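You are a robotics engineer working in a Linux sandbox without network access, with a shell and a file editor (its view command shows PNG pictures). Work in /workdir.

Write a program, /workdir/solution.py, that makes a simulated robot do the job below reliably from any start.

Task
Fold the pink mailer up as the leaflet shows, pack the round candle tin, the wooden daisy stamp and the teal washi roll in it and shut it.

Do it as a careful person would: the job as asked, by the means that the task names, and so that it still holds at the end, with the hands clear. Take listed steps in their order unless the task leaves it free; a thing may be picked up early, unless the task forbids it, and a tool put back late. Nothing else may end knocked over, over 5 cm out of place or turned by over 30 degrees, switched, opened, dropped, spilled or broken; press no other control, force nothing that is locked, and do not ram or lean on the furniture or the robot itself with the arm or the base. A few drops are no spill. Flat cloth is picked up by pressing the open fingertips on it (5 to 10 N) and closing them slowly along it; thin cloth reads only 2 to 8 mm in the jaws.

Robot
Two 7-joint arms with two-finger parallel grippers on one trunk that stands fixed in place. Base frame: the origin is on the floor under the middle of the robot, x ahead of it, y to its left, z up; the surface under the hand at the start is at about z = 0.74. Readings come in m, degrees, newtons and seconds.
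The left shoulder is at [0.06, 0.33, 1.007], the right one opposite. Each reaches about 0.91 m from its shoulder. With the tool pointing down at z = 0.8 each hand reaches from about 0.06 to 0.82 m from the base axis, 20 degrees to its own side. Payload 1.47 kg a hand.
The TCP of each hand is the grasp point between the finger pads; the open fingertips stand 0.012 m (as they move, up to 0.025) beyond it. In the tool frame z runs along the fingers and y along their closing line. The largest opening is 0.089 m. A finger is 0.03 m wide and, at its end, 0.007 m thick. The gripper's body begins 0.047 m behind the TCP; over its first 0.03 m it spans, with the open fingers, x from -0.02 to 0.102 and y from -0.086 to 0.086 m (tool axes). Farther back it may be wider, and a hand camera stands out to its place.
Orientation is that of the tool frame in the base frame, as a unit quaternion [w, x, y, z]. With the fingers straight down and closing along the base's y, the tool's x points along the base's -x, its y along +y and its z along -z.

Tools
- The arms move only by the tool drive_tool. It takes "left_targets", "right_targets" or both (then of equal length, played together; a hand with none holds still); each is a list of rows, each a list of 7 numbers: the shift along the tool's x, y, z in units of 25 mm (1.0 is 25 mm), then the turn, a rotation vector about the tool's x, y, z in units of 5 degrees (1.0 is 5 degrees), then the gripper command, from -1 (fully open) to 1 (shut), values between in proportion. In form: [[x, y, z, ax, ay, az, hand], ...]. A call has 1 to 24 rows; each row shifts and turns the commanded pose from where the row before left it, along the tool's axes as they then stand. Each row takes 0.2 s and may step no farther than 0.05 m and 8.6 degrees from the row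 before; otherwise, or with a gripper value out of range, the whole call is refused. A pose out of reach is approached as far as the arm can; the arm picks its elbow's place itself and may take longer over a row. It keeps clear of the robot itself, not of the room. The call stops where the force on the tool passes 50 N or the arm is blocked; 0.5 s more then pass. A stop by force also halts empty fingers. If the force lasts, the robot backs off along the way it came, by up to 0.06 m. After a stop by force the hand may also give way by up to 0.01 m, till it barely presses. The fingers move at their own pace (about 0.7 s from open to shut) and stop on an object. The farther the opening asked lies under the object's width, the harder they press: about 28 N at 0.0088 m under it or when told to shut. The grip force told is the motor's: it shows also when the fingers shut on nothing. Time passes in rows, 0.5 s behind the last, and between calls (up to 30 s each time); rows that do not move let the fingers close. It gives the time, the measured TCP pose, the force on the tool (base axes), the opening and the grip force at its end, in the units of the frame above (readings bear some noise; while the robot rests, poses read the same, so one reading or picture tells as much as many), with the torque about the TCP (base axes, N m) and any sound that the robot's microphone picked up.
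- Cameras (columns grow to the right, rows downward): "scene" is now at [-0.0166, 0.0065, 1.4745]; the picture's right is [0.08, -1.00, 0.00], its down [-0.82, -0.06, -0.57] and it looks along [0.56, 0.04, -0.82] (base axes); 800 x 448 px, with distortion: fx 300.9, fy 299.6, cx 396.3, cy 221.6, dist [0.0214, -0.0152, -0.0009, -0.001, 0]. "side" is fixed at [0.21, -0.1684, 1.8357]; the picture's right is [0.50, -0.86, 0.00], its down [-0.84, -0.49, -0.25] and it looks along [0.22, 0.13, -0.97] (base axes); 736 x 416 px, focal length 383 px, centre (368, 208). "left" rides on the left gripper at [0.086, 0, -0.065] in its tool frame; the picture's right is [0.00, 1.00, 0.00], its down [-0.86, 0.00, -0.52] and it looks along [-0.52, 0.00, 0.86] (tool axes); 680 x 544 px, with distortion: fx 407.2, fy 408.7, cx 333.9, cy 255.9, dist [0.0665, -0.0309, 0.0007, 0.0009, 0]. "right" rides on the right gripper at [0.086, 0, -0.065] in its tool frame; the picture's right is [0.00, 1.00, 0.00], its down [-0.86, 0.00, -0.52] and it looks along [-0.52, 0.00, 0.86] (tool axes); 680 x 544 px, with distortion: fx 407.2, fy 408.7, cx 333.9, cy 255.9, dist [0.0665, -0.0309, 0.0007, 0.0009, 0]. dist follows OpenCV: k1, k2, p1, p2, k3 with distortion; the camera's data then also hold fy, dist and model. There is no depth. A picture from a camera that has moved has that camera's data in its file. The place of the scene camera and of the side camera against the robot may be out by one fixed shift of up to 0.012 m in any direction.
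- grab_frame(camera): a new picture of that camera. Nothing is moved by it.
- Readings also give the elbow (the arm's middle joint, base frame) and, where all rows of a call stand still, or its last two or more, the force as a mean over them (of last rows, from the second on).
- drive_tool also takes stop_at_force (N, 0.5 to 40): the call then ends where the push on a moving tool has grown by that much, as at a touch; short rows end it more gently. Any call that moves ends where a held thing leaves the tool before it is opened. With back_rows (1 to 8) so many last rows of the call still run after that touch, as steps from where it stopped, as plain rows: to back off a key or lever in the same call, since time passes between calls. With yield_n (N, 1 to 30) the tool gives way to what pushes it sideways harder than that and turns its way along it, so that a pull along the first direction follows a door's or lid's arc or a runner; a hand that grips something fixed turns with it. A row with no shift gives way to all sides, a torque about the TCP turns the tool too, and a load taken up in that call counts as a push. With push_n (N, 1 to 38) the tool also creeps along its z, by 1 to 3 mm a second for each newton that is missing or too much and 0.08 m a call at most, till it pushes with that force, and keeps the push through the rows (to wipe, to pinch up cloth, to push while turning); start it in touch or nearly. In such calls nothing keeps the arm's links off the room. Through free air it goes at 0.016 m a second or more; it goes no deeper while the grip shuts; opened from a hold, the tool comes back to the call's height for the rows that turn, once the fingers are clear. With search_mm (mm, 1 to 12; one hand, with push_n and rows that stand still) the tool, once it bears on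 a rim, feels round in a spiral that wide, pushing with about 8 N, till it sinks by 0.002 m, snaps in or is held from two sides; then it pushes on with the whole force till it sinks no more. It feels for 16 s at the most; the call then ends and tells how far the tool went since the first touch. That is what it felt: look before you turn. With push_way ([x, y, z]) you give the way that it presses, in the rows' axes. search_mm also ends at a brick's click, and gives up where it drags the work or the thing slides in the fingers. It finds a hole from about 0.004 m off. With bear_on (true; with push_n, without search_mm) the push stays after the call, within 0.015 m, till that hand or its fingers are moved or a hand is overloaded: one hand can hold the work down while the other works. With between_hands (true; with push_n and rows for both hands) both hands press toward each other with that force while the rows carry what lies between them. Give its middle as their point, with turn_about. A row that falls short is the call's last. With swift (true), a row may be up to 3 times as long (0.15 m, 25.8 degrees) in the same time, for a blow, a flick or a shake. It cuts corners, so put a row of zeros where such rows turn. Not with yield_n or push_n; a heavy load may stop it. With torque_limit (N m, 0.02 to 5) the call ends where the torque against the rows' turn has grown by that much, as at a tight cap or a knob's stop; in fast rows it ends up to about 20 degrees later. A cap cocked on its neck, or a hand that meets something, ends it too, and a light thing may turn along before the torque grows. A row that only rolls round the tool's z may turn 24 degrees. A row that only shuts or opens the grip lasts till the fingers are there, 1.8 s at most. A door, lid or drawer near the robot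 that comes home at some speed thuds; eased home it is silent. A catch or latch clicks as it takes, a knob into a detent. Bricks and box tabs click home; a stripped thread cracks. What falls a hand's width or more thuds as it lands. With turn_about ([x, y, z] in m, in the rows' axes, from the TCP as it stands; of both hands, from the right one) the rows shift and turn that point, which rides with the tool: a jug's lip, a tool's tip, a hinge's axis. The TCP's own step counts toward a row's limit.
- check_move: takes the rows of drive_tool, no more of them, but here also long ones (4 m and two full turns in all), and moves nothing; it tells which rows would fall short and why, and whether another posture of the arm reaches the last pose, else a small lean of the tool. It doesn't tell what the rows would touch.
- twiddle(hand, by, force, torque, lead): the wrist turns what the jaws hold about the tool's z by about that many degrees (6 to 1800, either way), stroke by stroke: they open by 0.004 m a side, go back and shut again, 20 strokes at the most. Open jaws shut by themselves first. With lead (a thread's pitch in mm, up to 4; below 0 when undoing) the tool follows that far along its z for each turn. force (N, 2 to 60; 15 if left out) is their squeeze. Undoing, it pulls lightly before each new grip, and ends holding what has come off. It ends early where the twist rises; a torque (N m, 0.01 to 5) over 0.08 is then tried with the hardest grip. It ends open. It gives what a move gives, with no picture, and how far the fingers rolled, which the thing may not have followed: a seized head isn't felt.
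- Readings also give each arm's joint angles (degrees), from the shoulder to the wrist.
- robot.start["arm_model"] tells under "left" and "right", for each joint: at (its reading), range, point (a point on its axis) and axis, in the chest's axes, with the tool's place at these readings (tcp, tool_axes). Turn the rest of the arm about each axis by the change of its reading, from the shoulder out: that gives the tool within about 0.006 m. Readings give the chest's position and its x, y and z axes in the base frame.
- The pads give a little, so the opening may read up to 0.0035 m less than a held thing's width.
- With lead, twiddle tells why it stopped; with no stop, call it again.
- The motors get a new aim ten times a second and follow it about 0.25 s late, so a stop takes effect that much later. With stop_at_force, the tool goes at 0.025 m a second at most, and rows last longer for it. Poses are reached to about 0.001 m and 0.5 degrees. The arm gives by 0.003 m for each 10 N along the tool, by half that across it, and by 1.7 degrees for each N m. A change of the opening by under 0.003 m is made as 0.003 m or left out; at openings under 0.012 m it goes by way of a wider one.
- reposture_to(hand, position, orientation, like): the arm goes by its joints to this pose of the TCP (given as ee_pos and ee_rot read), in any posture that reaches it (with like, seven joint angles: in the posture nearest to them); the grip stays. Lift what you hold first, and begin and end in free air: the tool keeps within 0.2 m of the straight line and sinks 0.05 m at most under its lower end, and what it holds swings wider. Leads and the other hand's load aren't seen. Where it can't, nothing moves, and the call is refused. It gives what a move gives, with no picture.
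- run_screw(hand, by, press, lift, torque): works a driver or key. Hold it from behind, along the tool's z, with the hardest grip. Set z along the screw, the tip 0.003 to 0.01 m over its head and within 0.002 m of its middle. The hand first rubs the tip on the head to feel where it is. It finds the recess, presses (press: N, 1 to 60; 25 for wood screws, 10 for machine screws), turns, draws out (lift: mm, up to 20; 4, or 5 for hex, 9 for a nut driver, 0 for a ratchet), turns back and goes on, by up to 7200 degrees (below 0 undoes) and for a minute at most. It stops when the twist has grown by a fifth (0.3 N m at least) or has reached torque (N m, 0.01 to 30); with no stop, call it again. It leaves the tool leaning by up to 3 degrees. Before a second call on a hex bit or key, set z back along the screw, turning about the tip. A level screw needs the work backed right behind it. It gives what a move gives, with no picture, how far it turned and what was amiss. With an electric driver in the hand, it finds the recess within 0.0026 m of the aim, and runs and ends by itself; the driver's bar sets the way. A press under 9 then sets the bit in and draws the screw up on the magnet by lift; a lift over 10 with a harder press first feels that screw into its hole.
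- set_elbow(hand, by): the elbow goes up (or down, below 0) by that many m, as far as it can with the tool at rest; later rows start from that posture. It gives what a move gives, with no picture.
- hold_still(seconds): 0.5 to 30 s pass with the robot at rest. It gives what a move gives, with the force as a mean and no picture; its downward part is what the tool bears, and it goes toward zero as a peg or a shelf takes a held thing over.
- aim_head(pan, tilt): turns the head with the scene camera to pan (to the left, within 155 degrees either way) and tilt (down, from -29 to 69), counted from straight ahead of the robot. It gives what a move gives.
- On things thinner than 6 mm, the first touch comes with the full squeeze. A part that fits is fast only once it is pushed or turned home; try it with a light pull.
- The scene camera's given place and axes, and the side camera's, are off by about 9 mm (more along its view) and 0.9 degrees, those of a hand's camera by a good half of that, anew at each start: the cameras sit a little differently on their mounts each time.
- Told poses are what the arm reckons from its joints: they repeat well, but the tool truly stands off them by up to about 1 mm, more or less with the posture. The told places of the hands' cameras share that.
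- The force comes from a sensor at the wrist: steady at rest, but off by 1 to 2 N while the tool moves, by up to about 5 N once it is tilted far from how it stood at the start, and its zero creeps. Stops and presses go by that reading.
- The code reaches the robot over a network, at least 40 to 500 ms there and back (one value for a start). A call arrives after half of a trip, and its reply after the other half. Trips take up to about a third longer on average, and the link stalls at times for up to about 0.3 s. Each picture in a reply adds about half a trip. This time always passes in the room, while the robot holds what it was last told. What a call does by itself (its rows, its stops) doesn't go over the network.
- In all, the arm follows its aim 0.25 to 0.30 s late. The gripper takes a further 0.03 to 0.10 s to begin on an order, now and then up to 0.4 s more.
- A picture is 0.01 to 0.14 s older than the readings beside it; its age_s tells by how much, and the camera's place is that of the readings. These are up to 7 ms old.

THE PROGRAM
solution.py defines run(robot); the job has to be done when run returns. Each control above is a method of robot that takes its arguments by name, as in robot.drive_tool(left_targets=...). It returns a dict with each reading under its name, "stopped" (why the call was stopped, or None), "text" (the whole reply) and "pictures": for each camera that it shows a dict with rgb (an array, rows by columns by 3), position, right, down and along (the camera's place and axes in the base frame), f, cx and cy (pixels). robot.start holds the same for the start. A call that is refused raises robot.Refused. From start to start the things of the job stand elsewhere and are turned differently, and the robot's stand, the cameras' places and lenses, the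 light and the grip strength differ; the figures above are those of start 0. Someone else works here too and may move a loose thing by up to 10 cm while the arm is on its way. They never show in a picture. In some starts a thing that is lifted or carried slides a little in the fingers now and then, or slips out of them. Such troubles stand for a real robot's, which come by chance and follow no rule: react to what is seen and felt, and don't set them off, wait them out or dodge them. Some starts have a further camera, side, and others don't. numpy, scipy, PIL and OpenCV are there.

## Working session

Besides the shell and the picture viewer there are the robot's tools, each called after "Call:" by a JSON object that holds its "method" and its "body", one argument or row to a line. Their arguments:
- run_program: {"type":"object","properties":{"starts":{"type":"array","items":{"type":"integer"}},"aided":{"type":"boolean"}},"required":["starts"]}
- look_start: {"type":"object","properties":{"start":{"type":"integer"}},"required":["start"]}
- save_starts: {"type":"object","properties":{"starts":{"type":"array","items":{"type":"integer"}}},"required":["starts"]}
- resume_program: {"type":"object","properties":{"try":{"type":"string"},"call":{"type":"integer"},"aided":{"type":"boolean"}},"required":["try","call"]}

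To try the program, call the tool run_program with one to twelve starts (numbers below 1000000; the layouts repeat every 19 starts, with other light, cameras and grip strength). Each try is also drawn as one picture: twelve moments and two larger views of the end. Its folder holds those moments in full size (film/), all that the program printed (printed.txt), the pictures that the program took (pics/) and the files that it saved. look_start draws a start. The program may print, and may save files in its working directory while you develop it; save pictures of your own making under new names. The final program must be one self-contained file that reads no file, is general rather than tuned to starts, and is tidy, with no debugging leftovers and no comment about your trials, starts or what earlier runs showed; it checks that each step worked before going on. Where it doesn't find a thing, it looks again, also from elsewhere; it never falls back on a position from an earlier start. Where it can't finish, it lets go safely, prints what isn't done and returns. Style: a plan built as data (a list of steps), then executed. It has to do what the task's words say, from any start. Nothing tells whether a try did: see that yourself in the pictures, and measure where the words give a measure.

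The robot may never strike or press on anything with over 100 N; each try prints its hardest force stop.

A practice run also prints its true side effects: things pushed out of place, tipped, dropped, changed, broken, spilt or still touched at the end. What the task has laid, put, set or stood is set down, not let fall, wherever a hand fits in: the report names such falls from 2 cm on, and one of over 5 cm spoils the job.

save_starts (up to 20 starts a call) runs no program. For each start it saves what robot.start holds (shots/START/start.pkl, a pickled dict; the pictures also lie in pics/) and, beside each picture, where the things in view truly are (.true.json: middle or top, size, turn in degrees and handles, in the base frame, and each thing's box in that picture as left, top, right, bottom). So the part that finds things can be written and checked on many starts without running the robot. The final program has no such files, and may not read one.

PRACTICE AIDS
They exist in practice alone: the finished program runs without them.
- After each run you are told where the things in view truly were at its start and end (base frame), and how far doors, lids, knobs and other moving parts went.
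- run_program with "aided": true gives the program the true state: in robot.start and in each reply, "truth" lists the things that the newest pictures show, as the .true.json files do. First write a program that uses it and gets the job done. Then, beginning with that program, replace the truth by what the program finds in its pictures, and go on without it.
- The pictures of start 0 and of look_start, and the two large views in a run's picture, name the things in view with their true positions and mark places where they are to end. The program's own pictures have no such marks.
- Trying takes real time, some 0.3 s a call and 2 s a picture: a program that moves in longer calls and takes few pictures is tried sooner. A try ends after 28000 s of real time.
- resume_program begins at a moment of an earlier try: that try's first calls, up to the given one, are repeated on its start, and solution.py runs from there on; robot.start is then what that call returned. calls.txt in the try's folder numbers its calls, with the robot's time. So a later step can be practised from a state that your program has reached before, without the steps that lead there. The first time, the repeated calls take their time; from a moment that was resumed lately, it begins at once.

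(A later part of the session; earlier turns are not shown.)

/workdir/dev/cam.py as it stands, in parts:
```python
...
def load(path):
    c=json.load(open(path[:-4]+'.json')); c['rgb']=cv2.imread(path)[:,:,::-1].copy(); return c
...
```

```bash
cd /workdir && cat src/d_table.py src/h_plan.py
```

```text
# ---------------------------------------------------------------- surveying and making room

MIDDLE = np.array([0.0, 55.0, 0.0])
INSET = 84.0


def survey(job):
    """Find the flat blank, true up the cameras on it, and find the table's front edge."""
    rig = job.rig
    rig.drive({side: [Way(np.array([400.0, -300.0 * side, TABLE + 320]), rig.aim[side].R, OPEN)] for side in HAND})
    for side in HAND:
        rig.unwind(side, wide_way(side))
    rig.last = rig.robot.aim_head(pan=0, tilt=52)
    views = [job.view('scene')]
    rough = rough_place(views[0], Frame(550, 0, 0), {}, np.arange(0, 360, 5), 400)
    middle = rough.world(MIDDLE)
    over = Frame(np.clip(middle[0], 480, 540), np.clip(middle[1], -80, 100), -90)
    for point, facing, lean in (((140, 10, 290), 90, (15, -25)), ((200, 30, 270), 180, (45, 0)),
                                ((130, 30, 290), 0, (0, 0))):
        rig.travel({side: over.mirrored(side).way(point, facing, lean, OPEN) for side in HAND})
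        views += [job.view(name) for name in HAND.values()]
    start = fit_mailer(views[1:], rough, {}, {}, (40, 25, 15)).box
    fit = fit_mailer(views, start, {}, {}, (40, 25, 14, 8, 5, 3, 2, 2), CAMERAS)
    if min(fit_mailer([view], fit.box, {}, {}, (2,)).agreement for view in views) < 0.55:
        raise Trouble('the pictures of the flat mailer do not agree')
    job.box, job.mounts, job.desk = fit.box, fit.mounts, front_edge(views[1:])
    if job.desk is None:
        raise Trouble("the table's front edge is not seen")


def take_stock(job):
    """With the whole table in view, find the mailer, the things to pack, and what else stands there."""
    job.stand_wide()
    view = job.look(cameras=('scene',))[0]
    for name, kind in KINDS.items():
        job.things[name] = find_thing(view, kind, np.array([job.desk.x + 200, 0, 0]), 680)

    def known(points):
        near = [np.linalg.norm(points[..., :2] - thing.p[:2], axis=-1) < 55 for thing in job.things.values()]
        return (off_blank(job.box.local(points)) < 12) | np.any(near, 0)

    job.clutter = clutter(view, job.desk, known)


def blank_at(desk, pose):
    """The mailer's frame for a pose of its middle: x, y and turn in the desk's frame."""
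    yaw = desk.yaw + pose[2]
    origin = desk.world([pose[0], pose[1], 0]) - turn(UP, yaw) @ MIDDLE
    return Frame(origin[0], origin[1], wrap(yaw))


def pose_of(desk, box):
    return np.r_[desk.local(box.world(MIDDLE))[:2], wrap(box.yaw - desk.yaw)]


def gaps_to_blank(poses, points):
    """For poses of the blank and points in the desk's frame, how far each point lies outside it."""
    offset = (points[:, :2] @ [1, 1j]) - (poses[..., :2] @ [1, 1j])[..., None]
    local = offset * np.exp(-1j * np.radians(poses[..., 2:]))
    return off_blank(np.stack([local.real, local.imag + MIDDLE[1]], -1))


def room_to_fold(points, across):
    """How far points of the desk's frame lie outside the room that the folding takes at this place."""
    x, y = abs(points[..., 0] - across), points[..., 1]
    return np.minimum(np.maximum(x - 265, y - 290), np.maximum(x - 185, y - 480))


def along(corners, count=12):
    """Poses along the legs between corner poses."""
    share = np.linspace(0, 1, count + 1)[1:, None]
    legs = corners[..., :-1, None, :] * (1 - share) + corners[..., 1:, None, :] * share
    return legs.reshape(*corners.shape[:-2], -1, 3)


def plan_route(desk, box, clutter_points, things):
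    """Corner poses that take the blank to the front edge, square to it, past what stands on the table."""
    fixed = desk.local(clutter_points)
    fixed = fixed[(abs(fixed[:, 0]) < 650) & (fixed[:, 1] < 650)]
    loose = desk.local([thing.p for thing in things.values()])
    places = np.arange(-70.0, 71, 5)
    crowding = [np.maximum(130 - room_to_fold(fixed, x), 0).max(initial=0) for x in places]
    across = places[np.argmin(np.square(crowding) / 60 + abs(places))]
    rim = np.concatenate([panel.outline for panel in PANELS.values()]) @ [1, 1j] - 1j * MIDDLE[1]

    def cost(corners):
        poses = along(corners)
        length = np.repeat(np.linalg.norm(np.diff(corners, axis=1) * [1, 1, 2.5], axis=2), 12, 1) / 12
        overhang = -(poses[..., 1] + (rim * np.exp(1j * np.radians(poses[..., 2:]))).imag.min(-1))
        pinch = np.maximum(35 - gaps_to_blank(poses, fixed).min(-1, initial=35), 0)
        stray = np.maximum(np.hypot(poses[..., 0], poses[..., 1] + desk.x - 400) - 230, 0)
        swept = (gaps_to_blank(poses, loose).min(1) < 45).sum(-1)
        return (length * (1 + (pinch / 6) ** 2 + (np.maximum(overhang - 40, 0) / 15) ** 2 + (stray / 20) ** 2)
                ).sum(1) + 120 * swept

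    start, routes, chance = pose_of(desk, box), [], np.random.default_rng(0)
    for end in (0.0, 360.0 * np.sign(start[2])):
        best = np.linspace(start, [across, INSET + MIDDLE[1], end], 4)
        for spread in np.geomspace(90, 8, 9):
            tries = best + chance.normal(size=(60, 4, 3)) * spread * [1, 1, 0.3] * [[0], [1], [1], [0]]
            tries[0] = best
            costs = cost(tries)
            best = tries[costs.argmin()]
        routes.append((costs.min(), best))
    return min(routes, key=lambda route: route[0])[1]


def free_spot(job, name, side):
    """The nearest spot where a thing is out of the mailer's way and easy to take up again."""
    desk = job.desk
    x, y = np.meshgrid(np.arange(-640.0, 641, 12), np.arange(45.0, 460, 12))
    spots = np.c_[x.ravel(), y.ravel(), np.zeros(x.size)]
    others = desk.local([thing.p for other, thing in job.things.items() if other != name])
    room = np.min([gaps_to_blank(np.vstack([job.route[:1], along(job.route)]), spots).min(0) - 62,
                   room_to_fold(spots, job.route[-1, 0]) - 38,
                   cKDTree(desk.local(job.clutter)).query(spots)[0] - 48,
                   cKDTree(others).query(spots)[0] - 85,
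                   670 - np.linalg.norm((desk.world(spots) - job.rig.arm[side].points[1])[:, :2], axis=1)], 0)
    way_there = np.linalg.norm(spots - desk.local(job.things[name].p), axis=1)
    best = np.argmin(way_there + 40 * np.maximum(-room, 0) + np.maximum(15 - room, 0))
    if room[best] < -15:
        raise Trouble('there is no free spot for the ' + KINDS[name].title)
    return desk.world(spots[best])


def in_the_way(job):
    """The things to pack that the blank would sweep, or that stand where it is to be folded."""
    names = []
    for name, thing in job.things.items():
        spot = job.desk.local(thing.p)
        gaps = gaps_to_blank(np.vstack([job.route[:1], along(job.route)]), spot[None])[:, 0]
        if gaps.min() < min(45, gaps[0] - 2) or gaps[0] < 20 or room_to_fold(spot, job.route[-1, 0]) < 25:
            names.append(name)
    return names


def make_room(job):
    take_stock(job)
    job.route = plan_route(job.desk, job.box, job.clutter, job.things)
    for name in in_the_way(job):
        set_aside(job, name, *hover_over(job, name))
        job.withdraw(1, -1)


def drag(job, goal):
    """With a hand pressing on it on either side, slide the flat blank toward a pose of its middle."""
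    rig, desk = job.rig, job.desk
    start = pose_of(desk, job.box)
    stroke = np.r_[goal[:2] - start[:2], wrap(goal[2] - start[2])] * [1.1, 1.1, 1.15]

    def hands(share, rise):
        x, y, _ = start + share * stroke
        frame = Frame(*desk.world([x, y - 10, 0])[:2], desk.yaw + (share - 0.5) * stroke[2])
        return {side: frame.mirrored(side).way((92, 0, CARD + 2 + rise), 0, (8, 0)) for side in HAND}

    rig.travel(hands(0, 12), 70)
    depth = {side: -rig.give(side) @ (6 * UP) for side in HAND}
    rig.drive({side: [shifted(way, depth[side])] for side, way in hands(0, 0).items()}, step=4)
    if not all(2 < rig.force(side)[2] < 16 for side in HAND):
        raise Trouble('the hands do not bear on the flat mailer as they should')
    shares = span(0, 1, 1 / max(np.hypot(*stroke[:2]) / 6, abs(stroke[2]) / 2, 1))[1:]
    rig.drive({side: [*(shifted(hands(share, 0)[side], depth[side]) for share in shares), hands(1, 3)[side],
                      hands(1, 40)[side], shifted(hands(1, 190)[side], desk.axes @ [60 * side, 0, 0], OPEN)]
               for side in HAND})
    job.box = blank_at(desk, start + stroke / [1.1, 1.1, 1.15])


def at_the_edge(job):
    x, y, turned = pose_of(job.desk, job.box) - job.route[-1]
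    return abs(x) < 20 and abs(y) < 5 and abs(wrap(turned)) < 2.5


def slide_to_edge(job):
    """Follow the route stroke by stroke, looking after each."""
    job.inspect()
    ahead = along(job.route, 30)
    for _ in range(24):
        if at_the_edge(job):
            return
        offsets = ahead - pose_of(job.desk, job.box)
        sizes = np.maximum(np.hypot(offsets[:, 0], offsets[:, 1]) / 70, abs(wrap(offsets[:, 2])) / 36)
        if sizes.min() > 0.7:
            raise Trouble('the mailer has left its route')
        nearest = sizes.argmin()
        last = nearest + np.argmax(np.r_[sizes[nearest:], 2] > 1) - 1
        drag(job, ahead[last])
        ahead = ahead[nearest:]
        job.look()
    raise Trouble('the mailer does not follow the hands')


# ---------------------------------------------------------------- the plan

# A fold: the hand that works, how the other one holds, the angles that it leaves, and the least for the first.
Fold = namedtuple('Fold', 'act side hold result least')
# A step: what does it, what checks it, their arguments, and how many steps to go back for another try.
Step = namedtuple('Step', 'title act check subject back', defaults=((), 0))

ON_FLOOR = Hold((35, 0, CARD), 0, (22, 0), 13, (0, 0, 24))
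BEFORE_LID = Hold((12, 0, CARD), 270, (0, 0), 0, (0, 0, 28))


def fold(job, how):
    if how.hold:
        hold_down(job, -how.side, how.hold)
    how.act(job, how.side)


def folded(job, how):
    """Whether the mailer looks more like the fold done than half done or not begun, and far enough so."""
    before = {name: job.angles_before.get(name, 0.0) for name in how.result}
    job.inspect(*({name: before[name] + share * (angle - before[name]) for name, angle in how.result.items()}
                  for share in (1, 0.5, 0)))
    return job.angles[next(iter(how.result))] >= how.least and (how.act is not side_wall or how.side in job.locked)


def folding(title, *how):
    return Step(title, fold, folded, (Fold(*how),))


def rolled_over(side):
    return {('outer', side): 90, ('top', side): 92, ('inner', side): 87}


def bring_to_edge(job):
    make_room(job)
    slide_to_edge(job)


PLAN = [
    Step('find the mailer', survey, lambda job: job.desk is not None),
    Step("slide the blank to the table's edge", bring_to_edge, at_the_edge),
    folding('fold up the front wall', front_wall, 1, Hold((5, 16, CARD), 0, (30, 5), 0, (0, -3, 28)),
            {'front': 90, ('ear', 1, -1): -38, ('ear', -1, -1): -38}, 75),
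    folding('crease the back wall', crease_back, 1, Hold((55, 78, CARD), 0, (30, 0), 0, (0, 0, 22)),
            {'back': 16, 'floor': 16}, 9),
    folding('fold up the back wall', back_wall, 1, Hold((-30, -13, CARD), 270, (0, -20), 0, (0, 2, 28)),
            {'back': 90, 'floor': 0, 'lid': -33, ('ear', 1, 1): -36, ('ear', -1, 1): -36}, 82),
    *(folding(f'fold in the {HAND[side]} {name} ear', act, side, ON_FLOOR, {('ear', side, end): 85}, 60)
      for side in (-1, 1) for name, act, end in (('front', front_ear, -1), ('back', back_ear, 1))),
    folding('crease the right side', crease_side, 1, None, {('outer', 1): 22}, 12),
    folding('set the back wall upright', back_upright, -1, BEFORE_LID, {'back': 90}, 84),
    folding('fold and lock the right side', side_wall, 1, ON_FLOOR, rolled_over(1), 82)._replace(back=1),
    folding('crease the left side', crease_side, -1, None, {('outer', -1): 22}, 12),
    folding('fold and lock the left side', side_wall, -1, ON_FLOOR, rolled_over(-1), 82),
    *(folding(f'fold the {HAND[side]} wing', wing, side, BEFORE_LID, {('wing', side): 89, 'lid': -28}, 78)
      for side in (1, -1)),
    folding('fold the tuck flap', tuck_flap, 1, Hold((15, -10, CARD), 270, (8, -20), 0, (0, 0, 28)),
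            {'tuck': 53, 'lid': -35}, 40),
    *(Step(f'pack the {KINDS[name].title}', pack, packed, (name,)) for name in BERTHS),
    folding('shut the lid', shut, 1, Hold((106, 0, WALL + 0.5), 0, (20, 0), 64, (0, 0, 24)),
            {'lid': 90, 'tuck': 88}, 85),
]
TRIES = 4


def put_back(job):
    """Set the load down where it was taken up."""
    rig, (side, _, taken_at) = job.rig, job.load
    high = shifted(rig.aim[side], (TABLE + 110 - rig.aim[side].p[2]) * UP)
    carry(job, high, *glide(side, high, shifted(taken_at, 78 * UP)))
    touch_down(job, taken_at)
    let_stand(job, 9, 75)


def let_go(job):
    """After a trouble: set a load down again, and draw the hands back from the work."""
    rig = job.rig
    if job.load and rig.opening(job.load.side) > KINDS[job.load.name].length - 5:
        attempt(job, 'put back', put_back)
    job.load = None
    for side in sorted(HAND, key=lambda side: side in rig.bearing):
        if side in rig.bearing:
            rig.ease(side)
        elif rig.aim[side].p[2] < TABLE + 230:
            way = rig.pose(side)._replace(gap=min(rig.opening(side) + 12, OPEN))
            rig.move(side, way)
            rig.move(side, shifted(way, -70 * way.R[:, 2]), step=10)


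def attempt(job, title, action, *arguments):
    """What an action gives, or False where it ran into trouble."""
    try:
        return action(job, *arguments)
    except (Trouble, job.rig.robot.Refused) as trouble:
        print(f'{title}: {trouble}')
        return False


def execute(job, plan):
    """Do the steps in order, each till its check holds; gives the steps that are left undone."""
    number, failures = 0, Counter()
    while number < len(plan) and failures[number] < TRIES:
        step = plan[number]
        job.angles_before, job.failed = dict(job.angles), failures[number]
        if attempt(job, step.title, step.act, *step.subject) is False:
            attempt(job, step.title, let_go)
        if attempt(job, step.title, step.check, *step.subject):
            number += 1
        else:
            print(f'{step.title}: not so yet')
            failures[number] += 1
            number -= step.back if failures[number] < TRIES else 0
    return plan[number:]


def run(robot):
    job = Job(robot)
    undone = execute(job, PLAN)
    if undone:
        attempt(job, 'let go', let_go)
    print('Not done: ' + '; '.join(step.title for step in undone) if undone else 'The mailer is packed and shut.')
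```

```bash
cd /workdir && cat src/f_fold.py src/g_lid.py
```

```text
# ---------------------------------------------------------------- folding the walls
# Each fold is written for the right hand; for the left one the mailer's frame is mirrored.

Hold = namedtuple('Hold', 'point facing lean gap push')
STATION_X = 495.0


def come_over(job, side, way_in):
    """Bring a hand high over the pose that way_in gives for the mailer's frame, look again, and give that pose."""
    job.rig.travel({side: shifted(way_in(job.box.mirrored(side)), 90 * UP)}, 255)
    job.look_past(side)
    return way_in(job.box.mirrored(side))


def hold_down(job, side, hold):
    """Bear on the mailer with one hand, and see where that leaves it."""
    rise = tip_extent(tool_axes(hold.facing, hold.lean), UP, hold.gap) if hold.point[2] < WALL else 0.0
    way = come_over(job, side, lambda frame: frame.way(hold.point + rise * UP, hold.facing, hold.lean, hold.gap))
    job.rig.move(side, shifted(way, 90 * UP), shifted(way, 30 * UP), step=25)
    job.rig.press(side, way, job.box.mirrored(side).axes @ hold.push)
    job.angles.pop('floor', None)
    job.look_past(side)


def swung(frame, way, pivot, axis, angle):
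    """A pose turned about a line of the frame."""
    R = turn(frame.axes @ axis * frame.side, angle)
    pivot = frame.world(pivot)
    return Way(pivot + R @ (way.p - pivot), R @ way.R, way.gap)


def front_wall(job, side):
    """Lift the front wall from beneath, where it overhangs the table, and press it far over so that it stays up."""
    rig, frame = job.rig, job.box.mirrored(side)

    def at(y, z, lean):
        return frame.way((55, y, z), 90, (0, lean), on=(15, 0, 0))

    def arc(angle):
        return at(-HALF_WIDTH - 48 * cos(angle) - 1.5 * sin(angle), 1.5 + 48 * sin(angle) - 1.5 * cos(angle), -25)

    if job.desk.local(frame.world((55, -104, 0)))[1] > -9:
        raise Trouble('the front wall does not overhang the table')
    rig.travel({side: at(-130, 20, -25)})
    rig.move(side, at(-125, -17, -25), at(-104, -17, -25), *map(arc, span(-10, 105, 11)), step=12)
    for _ in range(2):
        rig.move(side, at(-30, 46, -15), at(-12, 42, -5), at(3, 32, 0), step=10)
        rig.insist(side, at(8, 21, 0), 12, 17)
        rig.move(side, at(-5, 40, 0), at(-35, 45, -25), at(-60, 49, -25), step=15)
    rig.move(side, at(-90, 50, -25), step=15)


def pinch_front(job, side, x, height, lean=0.0):
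    rig = job.rig
    grip = job.box.mirrored(side).way((x, -HALF_WIDTH, height), 0, (lean, 0))
    rig.travel({side: shifted(grip, (82 - height) * UP, 36)})
    rig.move(side, shifted(grip, 0, 36), step=15)
    rig.mind(side, 8)
    rig.move(side, grip)
    if not 1.5 < rig.opening(side) < 5:
        raise Trouble('the front wall is not between the fingers')
    return grip


def station(job):
    """Where the folding goes on once the front wall stands."""
    inset = np.clip(STATION_X - job.desk.x, HALF_WIDTH + 15, 200)
    return Frame(*job.desk.world([job.route[-1, 0], inset, 0])[:2], job.desk.yaw)


def crease_back(job, side):
    """With the back wall held down, tip the rest up by the front wall, so that the back wall stays raised
    enough for a finger to get under it; then set the mailer down at its station."""
    rig, frame = job.rig, job.box.mirrored(side)
    grip = pinch_front(job, side, 50, 30, 35)

    def raised(angle):
        return swung(frame, grip, (0, HALF_WIDTH, 1.5), (1, 0, 0), -angle)

    rig.move(side, *map(raised, span(0, 50, 4)), *map(raised, span(50, 20, 5)))
    job.withdraw(-side)
    placed = station(job).mirrored(side).way((50, -HALF_WIDTH, 30), 0, (35, 0))
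    rig.move(side, *map(raised, span(20, 1, 4)), shifted(placed, UP), placed, step=12)
    rig.nudge(side, 0, 30)
    job.box = station(job)


def back_wall(job, side):
    """Lift the lid and back wall from beneath, and press the wall far over."""
    rig, frame = job.rig, job.box.mirrored(side)

    def at(angle, radius, x, lean):
        point = (x, HALF_WIDTH + radius * cos(angle) + 1.5 * sin(angle), 1.5 + radius * sin(angle) - 1.5 * cos(angle))
        return frame.way(point, 90, lean, on=(-15, 0, 0))

    rig.travel({side: frame.way((110, 228, 50), 90, (40, -8), on=(-15, 0, 0))})
    rig.move(side, at(10, 165, 91, (40, -8)), *(at(a, 145, 91, (40, 0.4 * a - 12)) for a in span(12, 50, 7)),
             *(at(a, 140, 88, (40, 8)) for a in span(57, 85, 7)), at(92, 125, 80, (38, 18)),
             at(95, 95, 65, (30, 22)), at(97, 70, 50, (25, 24)), at(100, 52, 42, (20, 25)), step=15)
    give = rig.give(side) @ frame.axes
    for _ in range(2):
        rig.move(side, *(shifted(at(a, 52, 36, (8, 25)), -give @ [0, 5, up])
                         for a, up in ((115, 2), (130, 6), (145, 10))), step=8)
        rig.insist(side, at(160, 52, 36, (8, 25)), 20, 26)
        rig.dwell(3)
        rig.move(side, *(at(a, 50, 38, (10, 27)) for a in span(150, 100, 10)), step=10)
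    rig.move(side, at(95, 50, 55, (28, 25)), at(75, 55, 75, (42, 22)), step=10)
    rig.move(side, *(frame.way(p, 90, (45, 15)) for p in ((95, 118, 35), (180, 125, 50))))


def ear(job, side, end):
    """Sweep an ear in with the shut fingers, till it nearly meets its wall."""
    rig, frame = job.rig, job.box.mirrored(side)

    def at(angle, radius=34.0):
        late = np.clip((angle - 30) / 110, 0, 1)
        lean = (40 - 15 * late, -22 * late * end)
        R = tool_axes(180, lean)
        outward, normal = np.array([cos(angle), -end * sin(angle), 0]), np.array([sin(angle), end * cos(angle), 0])
        hinge = np.array([EAR_HINGE, end * (HALF_WIDTH + 2), 18 + tip_extent(R, UP)])
        return frame.way(hinge + radius * outward + (CARD / 2 + tip_extent(R, normal)) * normal, 180, lean)

    behind = shifted(at(15), frame.axes @ [-5, 62 * end, 0])
    rig.travel({side: shifted(behind, frame.axes @ [30, 0, 30])})
    rig.move(side, behind, at(15), *map(at, span(30, 164, 15)), step=12)
    rig.move(side, *(at(a, 30) for a in span(155, 50, 15)), step=12)
    rig.nudge(side, frame.axes @ [40, 0, 40])


def front_ear(job, side):
    ear(job, side, -1)


def back_ear(job, side):
    ear(job, side, 1)


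def back_upright(job, side):
    """Push the back wall upright again, or its ears would stand too high for the sides to roll over them."""
    rig, frame = job.rig, job.box.mirrored(side)

    def at(x, behind):
        return frame.way((x, HALF_WIDTH + CARD / 2 + 7 + behind, 21), 180, (58, 0))

    rig.travel({side: shifted(at(150, 18), 30 * UP)})
    rig.move(side, at(125, 16), at(94, 16), step=12)
    rig.feel(side, at(94, -6), 7, 2)
    rig.move(side, at(94, 8), at(125, 10), shifted(at(150, 18), 30 * UP), step=15)


def crease_side(job, side):
    """Roll the mailer onto a side flap, so that the flap stays raised enough for a finger to get under it."""
    come_over(job, side, lambda frame: frame.way((50, -HALF_WIDTH, 18), gap=36))
    rig, frame = job.rig, job.box.mirrored(side)
    grip = pinch_front(job, side, 50, 18)

    def rolled(angle):
        return swung(frame, shifted(grip, UP * min(angle / 5, 2)), (HALF_LENGTH, 0, 1.5), (0, 1, 0), angle)

    rig.move(side, *map(rolled, span(0, 52, 4)), *map(rolled, span(52, 0, 6)))
    rig.nudge(side, 0, 30)
    rig.nudge(side, 60 * UP)


def side_wall(job, side):
    """Raise the side flap, crease its top down on the ears, roll it over them between the open fingers,
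    pinch its tabs into their slots, and press it home from above."""
    rig, frame = job.rig, job.box.mirrored(side)

    def inner_tip(x, z, lean, gap):
        return frame.way((x, 0, z), 90, (lean, -6), gap, on=(0, -gap / 2, 0))

    def clasp(x, z, lean, slack=0.0):
        """The inner fingertip at x and z, the outer one against the upright wall."""
        return inner_tip(x, z, lean, (HALF_LENGTH + 2 + slack - x) / cos(lean))

    def under(angle, radius, gap):
        return inner_tip(HALF_LENGTH + radius * cos(angle), radius * sin(angle), 42, gap)

    def over(angle):
        reach, top = np.interp(angle, (110, 150), (40, 47)), min(max(angle / 2, angle - 12), 98)
        return (HALF_LENGTH - 6.9 * sin(top) - reach * sin(angle) + 1.5 * cos(angle),
                59.5 + 6.9 * cos(top) + reach * cos(angle) + 1.5 * sin(angle), np.interp(angle, (60, 150), (42, 3)))

    stood = job.angles.get(('outer', side), 0) > 82
    if job.angles.get(('top', side), 0) + job.angles.get(('inner', side), 0) > 60:
        rig.travel({side: inner_tip(125, 90, 52, 60)})
    else:
        rig.travel({side: under(14, 150, 0)})
        rig.move(side, under(5, 135, 0), under(6, 106, 0),
                 *(under(a, 104, np.clip(1.2 * (a - 25), 0, 60)) for a in span(12, 90, 6)),
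                 *(inner_tip(*over(a), 60) for a in span(15, 45, 6)), step=12)
    rig.move(side, *(clasp(*pose) for pose in np.linspace((66, 90, 52, 3), (85, 66, 42, 2), 8)), step=8)
    rig.insist(side, clasp(83, 54.5, 42, 2), 9, 18)
    rig.move(side, *(clasp(*pose) for pose in np.linspace((83, 60, 42), over(96), 8)),
             *(clasp(*over(a)) for a in span(102, 144, 6)), step=8)
    rig.heard = ''
    for x, z in ((67.3, 13), (70.3, 14), (73.3, 16), (76.3, 18), (79.3, 20), (82.3, 22.5), (85.3, 25), (88.3, 27)):
        rig.move(side, clasp(x, z, 0))
    rig.move(side, frame.way((95, 0, 27), 90, (0, -6)))
    thickness = rig.opening(side)
    rig.nudge(side, 0, 24)
    rig.nudge(side, 46 * UP)
    if not 7 < thickness < 13:
        raise Trouble('the inner wall did not come down against the ears')
    top = frame.way((95, 0, 61), 90, (0, -3))
    rig.move(side, shifted(top, 12 * UP, 24), shifted(top, 10 * UP))
    rig.move(side, top, shifted(top, -28 * rig.give(side) @ UP), step=4)
    rig.move(side, top, shifted(top, 20 * UP), step=8)
    if stood or 'click' in rig.heard:
        job.locked.add(side)


# ---------------------------------------------------------------- the lid

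def wing(job, side):
    """Fold a wing over onto the lid; the lid, which gives easily, first leans on the other hand."""
    rig, frame = job.rig, job.box.mirrored(side)

    def at(angle, tilt, off=0.0):
        lean = np.interp(angle, (0, 90, 170), (45, 35, 15)), np.interp(angle, (0, 90, 170), (15, 0, -10))
        axes = lid_axes(tilt)
        normal = axes @ [sin(angle), 0, -cos(angle)]
        point = LID_HINGE + axes @ [WING_HINGE + 36 * cos(angle), 62, 36 * sin(angle)]
        return frame.way(point + normal * (CARD / 2 + off + tip_extent(tool_axes(90, lean), normal)), 90, lean)

    tilt = job.angles['lid']
    behind = at(0, tilt, 22)
    rig.travel({side: shifted(behind, frame.axes @ [45, 0, 35])}, 220)
    rig.move(side, behind, at(0, tilt), step=15)
    for stretch in (((5, -20), (10, -5), (15, 5), (30, 8), (45, 8), (60, 8), (75, 6)),
                    ((90, 0), (105, -10), (115, -25), (120, -40), (120, -55))):
        rig.move(side, *(at(*pose) for pose in stretch), step=8)
        rig.mind(side, 14)
    rig.move(side, at(125, -70), at(135, -76), at(150, -76), step=8)
    rig.move(side, at(120, -60), at(100, -45), at(80, -35), at(75, -35, 25), step=12)


def tuck_flap(job, side):
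    """Pinch the tuck flap and fold it forward."""
    rig, frame = job.rig, job.box.mirrored(side)

    def at(tilt, angle, lean, gap):
        point = LID_HINGE + lid_axes(tilt) @ [0, LID_LENGTH, 0] + lid_axes(tilt + angle) @ [30, 20, -CARD / 2]
        way = frame.way(point, 0, (0, -lean), gap, on=(0, -max(gap, CARD) / 2, 0))
        return swung(frame, way, point, lid_axes(lean)[:, 2], -18)

    fork = frame.way((30, 150, 160), 0, (18, 0), 80)
    rig.travel({side: shifted(fork, 50 * UP)}, 255)
    rig.move(side, fork, frame.way((30, 105, 170), 0, (18, 0), 70),
             *(at(-10, 10, 0, gap) for gap in (50, 25, 0)), step=12)
    if not 1.5 < rig.opening(side) < 5:
        raise Trouble('the tuck flap is not between the fingers')
    rig.move(side, *(at(-10 - 60 * u, 10 + 100 * u, 40 * u, 0) for u in span(0, 1, 0.08)), step=10)
    rig.dwell(3)
    rig.move(side, *(at(-70 + 36 * u, 110 - 58 * u, 40 - 22 * u, 0) for u in span(0, 1, 0.15)), step=10)
    rig.nudge(side, 0, 30)
    rig.nudge(side, -45 * rig.aim[side].R[:, 2])


def shut(job, side):
    """Bring the lid forward, squeeze the tuck flap under it, lead that in behind the front wall, press the lid down."""
    rig, frame = job.rig, job.box.mirrored(side)

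    def on_lid(tilt, reach):
        return LID_HINGE + lid_axes(tilt) @ [0, reach, -CARD / 2]

    def behind(tilt, reach, gap, lean=0.0):
        return frame.way(on_lid(tilt, reach), 0, (0, -lean), gap, on=(0, -gap / 2, 0))

    def astride(tilt, reach, angle, radius=31):
        front = LID_HINGE + lid_axes(tilt) @ [0, LID_LENGTH, 0] + lid_axes(tilt + angle) @ [0, radius, -CARD / 2]
        _, ahead, down = on_lid(tilt, reach) - front
        return behind(tilt, reach, np.hypot(ahead, down), np.degrees(np.arctan2(down, ahead)))

    fork = frame.way((0, 152, 128), 0, (0, 0), 86, on=(0, -43, 0))
    rig.travel({side: shifted(fork, 75 * UP)}, 255)
    rig.move(side, fork, *(behind(t, 88, 80) for t in span(-20, 15, 9)), step=12)
    rig.move(side, *(behind(t, 88, 78, 0.6 * (25 - t)) for t in span(25, 55, 10)), behind(55, 88, 50, -18), step=8)
    rig.move(side, behind(55, 88, 50, -16))
    rig.mind(side, 14)
    for stretch in (((55, 86, 55), (55, 83, 70, 29), (55, 80, 85, 27), (55, 76, 100, 25), (56, 72, 114, 24)),
                    ((62, 72, 114, 24), (69, 72, 112, 24)), ((74, 72, 108, 22), (78, 72, 102, 20)),
                    ((78, 72, 90, 18), (78, 74, 75, 14))):
        rig.move(side, *(astride(*pose) for pose in stretch), step=6)
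        rig.mind(side, 14)
    rig.move(side, behind(78, 78, 48, 8), behind(79, 84, 54), behind(84, 88, 54), behind(88, 88, 54), step=4)
    rig.mind(side, 14)
    rig.move(side, behind(92, 88, 54), behind(97, 88, 54), step=3)
    rig.move(side, behind(75, 88, 64), shifted(behind(75, 88, 64), 60 * UP), step=10)
```

```bash
cd /workdir && cat src/b_model.py src/b_sight.py; cat dev/off.py
```

```text
# ---------------------------------------------------------------- the mailer
# Its frame: origin in the middle of the floor panel, y toward the lid, z up from the table.

HALF_LENGTH, HALF_WIDTH, WALL, LID_END = 98.3, 56.5, 57.9, 224.0
EAR_HINGE, WING_HINGE = 95.0, 86.8
INSIDE = np.array([89.0, 55.0])
LID_HINGE = np.array([0, HALF_WIDTH, WALL + CARD / 2])
LID_LENGTH = LID_END - HALF_WIDTH - WALL

Panel = namedtuple('Panel', 'parent outward hinge outline')


def bow(centre, radius, first, last):
    return [(centre[0] + radius * cos(a), centre[1] + radius * sin(a)) for a in span(first, last, 18)]


def both_sides(half):
    return half + [(-x, y) for x, y in reversed(half)]


def blank():
    """Each panel as it lies in the flat blank, with the crease that joins it to its parent."""
    lid_hinge = HALF_WIDTH + WALL
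    panels = {
        'floor': Panel(None, None, None, both_sides([(HALF_LENGTH, -HALF_WIDTH), (HALF_LENGTH, HALF_WIDTH)])),
        'front': Panel('floor', (0, -1), HALF_WIDTH,
                       both_sides([*bow((0, -114), 10, 80, 0), (EAR_HINGE, -114), (EAR_HINGE, -HALF_WIDTH)])),
        'back': Panel('floor', (0, 1), HALF_WIDTH, both_sides([(EAR_HINGE, HALF_WIDTH), (EAR_HINGE, lid_hinge)])),
        'lid': Panel('back', (0, 1), lid_hinge, both_sides([(WING_HINGE, lid_hinge), (WING_HINGE, LID_END)])),
        'tuck': Panel('lid', (0, 1), LID_END, both_sides([(82.5, LID_END), *bow((62.5, 255), 20, 0, 90)])),
    }
    ear = [(EAR_HINGE, 59), (143, 59), (146, 63), (146, 96), (122, 109.5), (EAR_HINGE, 111.5)]
    inner = [(163.2, 52.8), (217.5, 50), (217.5, 41), (220.7, 38), (220.7, 21), (217.5, 18)]
    wing = [(WING_HINGE, 116.5), (94, 118.3), (105, 124), (114.5, 132.5), (126.5, 148.5), (135.5, 164),
            (135.5, 200), (WING_HINGE, 217)]
    for side in (1, -1):
        parts = {
            ('ear', side, -1): ('front', EAR_HINGE, [(x, -y) for x, y in ear]),
            ('ear', side, 1): ('back', EAR_HINGE, ear),
            ('outer', side): ('floor', HALF_LENGTH,
                              [(HALF_LENGTH, -57.3), (156.3, -57.3), (156.3, 57.3), (HALF_LENGTH, 57.3)]),
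            ('top', side): (('outer', side), 156.3, [(156.3, -53), (163.2, -53), (163.2, 53), (156.3, 53)]),
            ('inner', side): (('top', side), 163.2, [(x, -y) for x, y in inner] + inner[::-1]),
            ('wing', side): ('lid', WING_HINGE, wing),
        }
        for name, (parent, hinge, outline) in parts.items():
            panels[name] = Panel(parent, (side, 0), hinge, [(side * x, y) for x, y in outline])
    return panels


PANELS = blank()


def placements(angles):
    """For each panel the turn and shift that take it from the flat blank to its folded place.
    The floor's own angle is how far it is tipped up about its back crease."""
    tipped, heel = turn((-1, 0, 0), angles.get('floor', 0.0)), np.array([0, HALF_WIDTH, CARD / 2])
    placed = {'floor': (tipped, heel - tipped @ heel)}
    for name, panel in PANELS.items():
        if panel.parent:
            outward = np.array([*panel.outward, 0.0])
            pivot = outward * panel.hinge + CARD / 2 * UP
            fold = turn(np.cross(outward, UP), angles.get(name, 0.0))
            R, t = placed[panel.parent]
            placed[name] = (R @ fold, t + R @ (pivot - fold @ pivot))
    return placed


def lid_axes(tilt):
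    """Columns: across the lid, along it from its hinge, and out of its inner face; tilt is forward from upright."""
    return turn((1, 0, 0), tilt) @ np.array([[1.0, 0, 0], [0, 0, -1], [0, 1, 0]])


def distance_table():
    """On a 2 mm grid about the flat blank, how far each point lies outside it (below 0: inside)."""
    card = np.zeros((601, 601), np.uint8)
    for panel in PANELS.values():
        cv2.fillPoly(card, [np.round(np.array(panel.outline)[:, ::-1] / 2 + 300).astype(np.int32)], 1)
    return 2 * (cv2.distanceTransform(1 - card, cv2.DIST_L2, 5) - cv2.distanceTransform(card, cv2.DIST_L2, 5))


DISTANCES = distance_table()


def off_blank(points):
    """How far points, given in the mailer's frame, lie outside the flat blank."""
    cells = np.clip(np.round(points[..., :2] / 2 + 300).astype(int), 0, 600)
    return DISTANCES[cells[..., 0], cells[..., 1]]


# ---------------------------------------------------------------- seeing

class View:
    """One picture with its camera. 'mount' is how far that camera truly sits off its told place and axes."""

    def __init__(self, name, picture, mount, limbs):
        self.name, self.mount = name, mount
        u, _, v = np.linalg.svd(np.array([picture['right'], picture['down'], picture['along']]))
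        self.told = np.array(picture['position']) * 1000, (u @ v).T
        self.focal = np.array([picture['f'], picture.get('fy', picture['f'])])
        self.centre = np.array([picture['cx'], picture['cy']])
        self.dist = picture.get('dist', [0.0] * 5)
        self.rgb = np.asarray(picture['rgb'], np.float32)
        logs = np.log(cv2.GaussianBlur(self.rgb, (0, 0), 0.9) + 8)
        red, blue = logs[..., 0] - logs[..., 1], logs[..., 2] - logs[..., 1]
        grey = (abs(red - 0.04) < 0.1) & (abs(blue + 0.06) < 0.1) & (self.rgb[..., 1] > 70)
        self.red = red - (np.median(red[grey]) if grey.any() else 0.04)
        self.blue = blue - (np.median(blue[grey]) if grey.any() else -0.06)
        self.light = logs[..., 1]
        self.pink = self.red + self.blue
        self.hidden = self.cover(limbs)
        self.card = (self.red > 0.12) & (self.blue > -0.05) & (self.pink > 0.15) & (self.rgb[..., 0] > 45)

    def camera(self, mount=None):
        mount = self.mount if mount is None else mount
        place, axes = self.told
        return place + axes @ mount[:3], axes @ Rotation.from_rotvec(np.radians(mount[3:])).as_matrix()

    def scale(self, point):
        """Pixels for each mm at a point."""
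        return self.focal[0] / np.linalg.norm(point - self.camera()[0])

    def project(self, points, mount=None):
        place, axes = self.camera(mount)
        seen = (points - place) @ axes
        flat = np.clip(seen[..., :2] / np.maximum(seen[..., 2:], 1.0), -3, 3)
        x, y = flat[..., 0], flat[..., 1]
        k1, k2, p1, p2, k3 = self.dist
        r2 = np.minimum(x * x + y * y, 2.5)
        swell = 1 + r2 * (k1 + r2 * (k2 + r2 * k3))
        bent = np.stack([x * swell + 2 * p1 * x * y + p2 * (r2 + 2 * x * x),
                         y * swell + p1 * (r2 + 2 * y * y) + 2 * p2 * x * y], -1)
        return self.centre + self.focal * bent

    def cover(self, limbs):
        """Where the robot's own parts, given as balls, stand in the picture."""
        hidden = np.zeros(self.light.shape, np.uint8)
        place, axes = self.camera()
        depth = (limbs[:, :3] - place) @ axes[:, 2]
        range_ = np.linalg.norm(limbs[:, :3] - place, axis=1)
        for spot, radius, ahead, away in zip(self.project(limbs[:, :3]), limbs[:, 3], depth, range_):
            if ahead > max(radius, 0.5 * away):
                size = self.focal[0] * radius / ahead * (away / ahead) ** 0.7
                cv2.circle(hidden, (int(spot[0]), int(spot[1])), int(size + 4), 1, -1)
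        hidden[[0, 1, -2, -1]] = hidden[:, [0, 1, -2, -1]] = 1
        return hidden > 0

    def outline(self, faces):
        """The picture's mask of these polygons."""
        mask = np.zeros(self.light.shape, np.uint8)
        for face in faces:
            cv2.fillPoly(mask, [np.round(self.project(face) * 8).astype(np.int32)], 1, shift=3)
        return mask

    def evidence(self):
        """1 where card is seen, -1 where something else is, 0 where the robot is in the way."""
        return np.where(self.card, 1, np.where(self.hidden, 0, -1)).astype(np.float32)


def sample(image, spots, beyond=0.0):
    spots = np.asarray(spots, np.float32)
    grid = spots.reshape(len(spots), -1, 2)
    values = cv2.remap(np.asarray(image, np.float32), grid, None, cv2.INTER_LINEAR, borderValue=beyond)
    return values.reshape(spots.shape[:-1] + image.shape[2:])


def grid_about(middle, reach, cell, height=0.0):
    """Points of a square patch of the table; rows run along the base's x, columns along its y."""
    steps = np.arange(-reach, reach + cell / 2, cell)
    x, y = np.meshgrid(middle[0] + steps, middle[1] + steps, indexing='ij')
    return np.stack([x, y, np.full_like(x, TABLE + height)], -1)


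def rim_samples(spacing=7.0):
    """Spots along the outline of every panel, at half the card's thickness, with the outline's direction."""
    owners, spots, ways = [], [], []
    for number, panel in enumerate(PANELS.values()):
        corners = np.c_[panel.outline, np.full(len(panel.outline), CARD / 2)]
        for a, b in zip(corners, np.roll(corners, -1, 0)):
            count = int(np.linalg.norm(b - a) / spacing)
            owners += [number] * count
            spots += [a + (b - a) * (i + 0.5) / count for i in range(count)]
            ways += [unit(b - a)] * count
    return np.array(owners), np.array(spots), np.array(ways)


RIM_OWNER, RIM_SPOT, RIM_WAY = rim_samples()


def faces_of(box, angles):
    """Both faces of every panel, in the base frame."""
    return [box.world(np.c_[PANELS[name].outline, np.full(len(PANELS[name].outline), z)] @ R.T + t)
            for name, (R, t) in placements(angles).items() for z in (0, CARD)]


def rim_of(box, angles):
    """The rim samples in the base frame: place, direction, and the step from there to a face of the card."""
    turns, shifts = (np.array(part)[RIM_OWNER] for part in zip(*placements(angles).values()))
    spots = box.world(np.einsum('nij,nj->ni', turns, RIM_SPOT) + shifts)
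    return spots, np.einsum('nij,nj->ni', turns, RIM_WAY) @ box.axes.T, turns[:, :, 2] @ box.axes.T * CARD / 2


def rough_place(view, box, angles, yaws, reach):
    """The place within reach of box, at one of these yaws, whose outline covers the pink best."""
    cell, extent = 5.0, 300.0
    evidence = sample(view.evidence(), view.project(grid_about(box.origin, reach + extent, cell)))
    eye = view.camera()[0]
    best = -np.inf, box
    for yaw in yaws:
        shadow = np.zeros((int(2 * extent / cell) + 1,) * 2, np.float32)
        for face in faces_of(Frame(box.x, box.y, yaw), angles):
            cast = eye + (face - eye) * (eye[2] - TABLE) / (eye[2] - face[:, 2:])
            cells = (cast[:, 1::-1] - box.origin[1::-1] + extent) / cell
            cv2.fillPoly(shadow, [np.round(cells * 8).astype(np.int32)], 1, shift=3)
        _, score, _, (column, row) = cv2.minMaxLoc(cv2.matchTemplate(evidence, shadow, cv2.TM_CCORR))
        if score > best[0]:
            best = score, Frame(box.x - reach + cell * row, box.y - reach + cell * column, wrap(yaw))
    return best[1]


def overlap(views, box, angles):
    """The area, in square mm summed over the views, by which the model covers more pink than other things."""
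    faces = faces_of(box, angles)
    return sum((view.outline(faces) * view.evidence()).sum() / view.scale(box.origin) ** 2 for view in views)


Match = namedtuple('Match', 'view index face normal target tried')


def match_outline(view, box, angles, leeway):
    """Pair the rim samples on the outline of the model with the end of the pink, within leeway mm."""
    spots, ways, halves = rim_of(box, angles)
    mask = view.outline(faces_of(box, angles))
    middle = view.project(spots)
    along = view.project(spots + ways) - middle
    length = np.linalg.norm(along, axis=1, keepdims=True)
    scale = view.scale(box.origin)
    normal = np.c_[along[:, 1], -along[:, 0]] / np.maximum(length, 1e-6)
    index = np.tile(np.arange(len(spots)), 2)
    normal = np.vstack([normal, -normal])
    face = np.sign(((view.project(spots + halves) - middle)[index] * normal).sum(1))[:, None]
    rim = view.project(spots[index] + face * halves[index])
    outside = sample(mask, rim[:, None] + normal[:, None] * np.array([2.0, 4.0])[:, None]).max(1) < 0.3
    keep = outside & (sample(view.hidden, rim, 1.0) == 0) & (length[index, 0] > 0.25 * scale)
    index, face, normal, rim = index[keep], face[keep], normal[keep], rim[keep]
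    if not len(index):
        return Match(view, index, face, normal, rim, 0)
    reach = max(leeway * scale, 2.5)
    steps = np.arange(-np.ceil(reach) - 2, np.ceil(reach) + 3)
    line = rim[:, None] + normal[:, None] * steps[:, None]
    pink, card = sample(view.pink, line), sample(view.card, line)
    blocked = sample(view.hidden, line, 1.0) > 0
    drop = (pink[:, :-2] - pink[:, 2:]) * (card[:, :-2] > 0.4) * ~blocked[:, 2:]
    drop *= np.roll(card, -1, 1)[:, 2:] < 0.6
    best = (drop * np.exp(-0.5 * (steps[1:-1] / reach) ** 2))[:, 1:-1].argmax(1) + 1
    slope = pink[:, :-2] - pink[:, 2:]
    before, peak, after = (slope[np.arange(len(best)), best + k] for k in (-1, 0, 1))
    offset = steps[best + 1] + np.clip(0.5 * (before - after) / np.minimum(before - 2 * peak + after, -1e-4), -1, 1)
    found = drop[np.arange(len(best)), best] > 0.06
    target = rim + normal * offset[:, None]
    return Match(view, index[found], face[found], normal[found], target[found], len(index))


Fit = namedtuple('Fit', 'box angles mounts agreement')


def fit_mailer(views, box, angles, slack, leeways=(12, 8, 5, 3, 2), cameras=()):
    """Fit the model's outline to the views. slack names the creases that may vary, and by how much;
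    the mounts of the named cameras are fitted as well."""
    creases = list(slack)
    mounts = {view.name: view.mount for view in views}
    guess = np.r_[box.x, box.y, box.yaw, [angles.get(name, 0.0) for name in creases], *(mounts[c] for c in cameras)]
    spread = np.r_[30, 30, 15, [slack[name] for name in creases], [8, 8, 8, 0.8, 0.8, 0.8] * len(cameras)]

    def unpack(values):
        fitted = dict(zip(cameras, values[3 + len(creases):].reshape(-1, 6)))
        return Frame(*values[:3]), {**angles, **dict(zip(creases, values[3:]))}, {**mounts, **fitted}

    def misses(values, matches):
        frame, folds, mount = unpack(values)
        spots, _, halves = rim_of(frame, folds)
        return np.concatenate([((m.view.project(spots[m.index] + m.face * halves[m.index], mount[m.view.name])
                                 - m.target) * m.normal).sum(1) for m in matches])

    values = guess.copy()
    for leeway in leeways:
        frame, folds, mount = unpack(values)
        for view in views:
            view.mount = mount[view.name]
        matches = [match_outline(view, frame, folds, leeway) for view in views]
        miss = misses(values, matches)
        J = np.array([(misses(values + 0.05 * e, matches) - miss) / 0.05 for e in np.eye(len(values))]).T
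        step = np.zeros(len(values))
        for width in np.geomspace(leeway, max(0.2 * leeway, 0.7), 6):
            weight = 0.1 / (1 + ((miss + J @ step) / width) ** 2)
            H = J.T * weight @ J + np.diag(spread ** -2.0)
            step = -np.linalg.solve(H, J.T @ (weight * miss) + (values - guess) / spread ** 2)
        values += step
    agreement = np.sum(abs(miss + J @ step) < 1.5) / max(sum(m.tried for m in matches), 60)
    return Fit(*unpack(values), agreement)
import sys,glob,pickle,time,types
OFFLINE=True
for f in ['dev/st10.py','src/a_core.py']+sorted(glob.glob('/workdir/src/b_*.py'))+sorted(glob.glob('/workdir/src/[c-h]_*.py'))+['src/dbg.py']: exec(open(f if f[0]=='/' else '/workdir/'+f).read())
def loadsnap(path,mounts=None):
    S=pickle.load(open(path,'rb')); rig=Rig(types.SimpleNamespace(start={**S['last'],**S['start'],'truth':S['truth']}))
    V=[]
    for c,p in S['pics']:
        p=dict(p); p['rgb']=cv2.imdecode(p['png'],1)[:,:,::-1]
        V.append(View(c,p,(mounts or S.get('mounts',{})).get(c,np.zeros(6)),rig.limbs()))
    return types.SimpleNamespace(raw=S,label=S['label'],views=V,rig=rig,box=true_box(rig),angles={KEY[k]:v for k,v in true_angles(rig).items() if k},truth=S['truth'])
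def draw(v,box,angles,leeway=3,z=1):
    im=v.rgb[:,:,::-1].astype(np.uint8).copy(); im[v.hidden]=im[v.hidden]*0.6+np.array([60,0,0])
    im=cv2.resize(im,None,fx=z,fy=z,interpolation=cv2.INTER_CUBIC)
    for f in faces_of(box,angles)[1::2]: cv2.polylines(im,[np.round(((v.project(f)+.5)*z-.5)*8).astype(np.int32)],True,(255,255,0),1,cv2.LINE_AA,3)
    if leeway:
        m=match_outline(v,box,angles,leeway)
        for t in m.target: cv2.circle(im,tuple(np.round((t+.5)*z-.5).astype(int).tolist()),1,(0,160,0),-1)
    return im
def loadstart(n):
    S=pickle.load(open(f'/workdir/shots/{n}/start.pkl','rb')); rig=Rig(types.SimpleNamespace(start=S)); T={}
    import json
    for c in S['pictures']:
        for t in json.load(open(f'/workdir/shots/{n}/pics/000_{c}.true.json'))['things']: T[(t['name'],tuple(t.get('centre',[0])))]=t
    rig.last['truth']=list(T.values())
    return types.SimpleNamespace(views=[View(c,p,np.zeros(6),rig.limbs()) for c,p in S['pictures'].items()],rig=rig,box=true_box(rig),angles={},truth=list(T.values()))
```

```bash
cd /workdir && cp -r src old/src7 && ls shots runs/098_start22 | head -80 && python3 - <<'E'
import json,glob,numpy as np
for n in range(19):
    T={}
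    for f in glob.glob(f'shots/{n}/pics/000_*.true.json'):
        for t in json.load(open(f))['things']: T[t['name']]=t
    if n==0: print(list(T))
    out=[]
    for k,t in T.items():
        if any(w in k for w in('tin','stamp','washi')):
            c=np.array(t.get('centre',t.get('top')))*1000
            out.append((k,c[:2].round().tolist(),round(min(np.hypot(c[0]-60,c[1]-s*330) for s in(1,-1)))))
    print(n,out)
E
```

```text
runs/098_start22:
calls.txt
film
film.png
item017.pkl
item398.pkl
item403.pkl
item408.pkl
item413.pkl
log.txt
look017.pkl
look022.pkl
look028.pkl
look034.pkl
look037.pkl
look043.pkl
look059.pkl
look062.pkl
look068.pkl
look080.pkl
look084.pkl
look090.pkl
look111.pkl
look114.pkl
look120.pkl
look133.pkl
look136.pkl
look142.pkl
look155.pkl
look158.pkl
look164.pkl
look176.pkl
look179.pkl
look185.pkl
look197.pkl
look200.pkl
look210.pkl
look214.pkl
look220.pkl
look233.pkl
look236.pkl
look242.pkl
look274.pkl
look277.pkl
look287.pkl
look290.pkl
look296.pkl
look323.pkl
look327.pkl
look333.pkl
look346.pkl
look350.pkl
look356.pkl
look369.pkl
look373.pkl
look379.pkl
look393.pkl
look398.pkl
look403.pkl
look408.pkl
look413.pkl
pics
printed.txt
solution.py
state015.pkl
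state034.pkl
state059.pkl
state080.pkl
state111.pkl
state133.pkl
state155.pkl
state176.pkl
state197.pkl
state210.pkl
state233.pkl
state274.pkl
state287.pkl
state323.pkl
state346.pkl
state369.pkl
['pink mailer', 'round candle tin', 'pink mailer inside', 'wooden daisy stamp', 'washi roll', 'pink mailer front wall', 'pink mailer left front ear', 'pink mailer left outer wall', 'pink mailer left wall top', 'pink mailer right front ear', 'pink mailer left inner wall', 'pink mailer back wall', 'pink mailer right outer wall', 'pink mailer left back ear', 'pink mailer right wall top']
0 [('round candle tin', [417.0, -233.0], 370), ('wooden daisy stamp', [438.0, 400.0], 384), ('washi roll', [420.0, 310.0], 361)]
1 [('round candle tin', [401.0, -287.0], 344), ('wooden daisy stamp', [546.0, 380.0], 489), ('washi roll', [470.0, 360.0], 411)]
2 [('round candle tin', [714.0, -148.0], 679), ('wooden daisy stamp', [685.0, 548.0], 662), ('washi roll', [570.0, 460.0], 526)]
3 [('round candle tin', [734.0, -223.0], 682), ('wooden daisy stamp', [540.0, 435.0], 491), ('washi roll', [520.0, 360.0], 461)]
4 [('round candle tin', [426.0, -180.0], 396), ('wooden daisy stamp', [605.0, 437.0], 555), ('washi roll', [470.0, 410.0], 418)]
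5 [('round candle tin', [595.0, -205.0], 549), ('wooden daisy stamp', [576.0, 499.0], 543), ('washi roll', [520.0, 410.0], 467)]
6 [('round candle tin', [539.0, -207.0], 495), ('wooden daisy stamp', [504.0, 387.0], 448), ('washi roll', [420.0, 410.0], 369)]
7 [('round candle tin', [402.0, -104.0], 410), ('wooden daisy stamp', [516.0, 398.0], 461), ('washi roll', [420.0, 360.0], 361)]
8 [('round candle tin', [681.0, -190.0], 637), ('wooden daisy stamp', [564.0, 392.0], 508), ('washi roll', [378.0, -184.0], 350)]
9 [('round candle tin', [352.0, -11.0], 432), ('wooden daisy stamp', [468.0, 546.0], 462), ('washi roll', [420.0, 460.0], 383)]
10 [('round candle tin', [559.0, -463.0], 516), ('wooden daisy stamp', [558.0, 318.0], 498), ('washi roll', [470.0, 260.0], 416)]
11 [('round candle tin', [626.0, -289.0], 567), ('wooden daisy stamp', [540.0, 377.0], 482), ('washi roll', [392.0, -318.0], 332)]
12 [('round candle tin', [505.0, -231.0], 456), ('wooden daisy stamp', [542.0, 431.0], 492), ('washi roll', [613.0, -270.0], 556)]
13 [('round candle tin', [562.0, -467.0], 520), ('wooden daisy stamp', [630.0, 256.0], 575), ('washi roll', [470.0, 260.0], 416)]
14 [('round candle tin', [475.0, -315.0], 415), ('wooden daisy stamp', [417.0, 154.0], 398), ('washi roll', [420.0, 310.0], 361)]
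15 [('round candle tin', [840.0, -39.0], 833), ('wooden daisy stamp', [560.0, 546.0], 545), ('washi roll', [570.0, 410.0], 516)]
16 [('round candle tin', [346.0, -69.0], 387), ('wooden daisy stamp', [499.0, 418.0], 448), ('washi roll', [420.0, 460.0], 383)]
17 [('round candle tin', [560.0, -204.0], 516), ('wooden daisy stamp', [602.0, 332.0], 542), ('washi roll', [520.0, 310.0], 460)]
18 [('round candle tin', [756.0, -336.0], 696), ('wooden daisy stamp', [677.0, 263.0], 621), ('washi roll', [570.0, 260.0], 515)]
```

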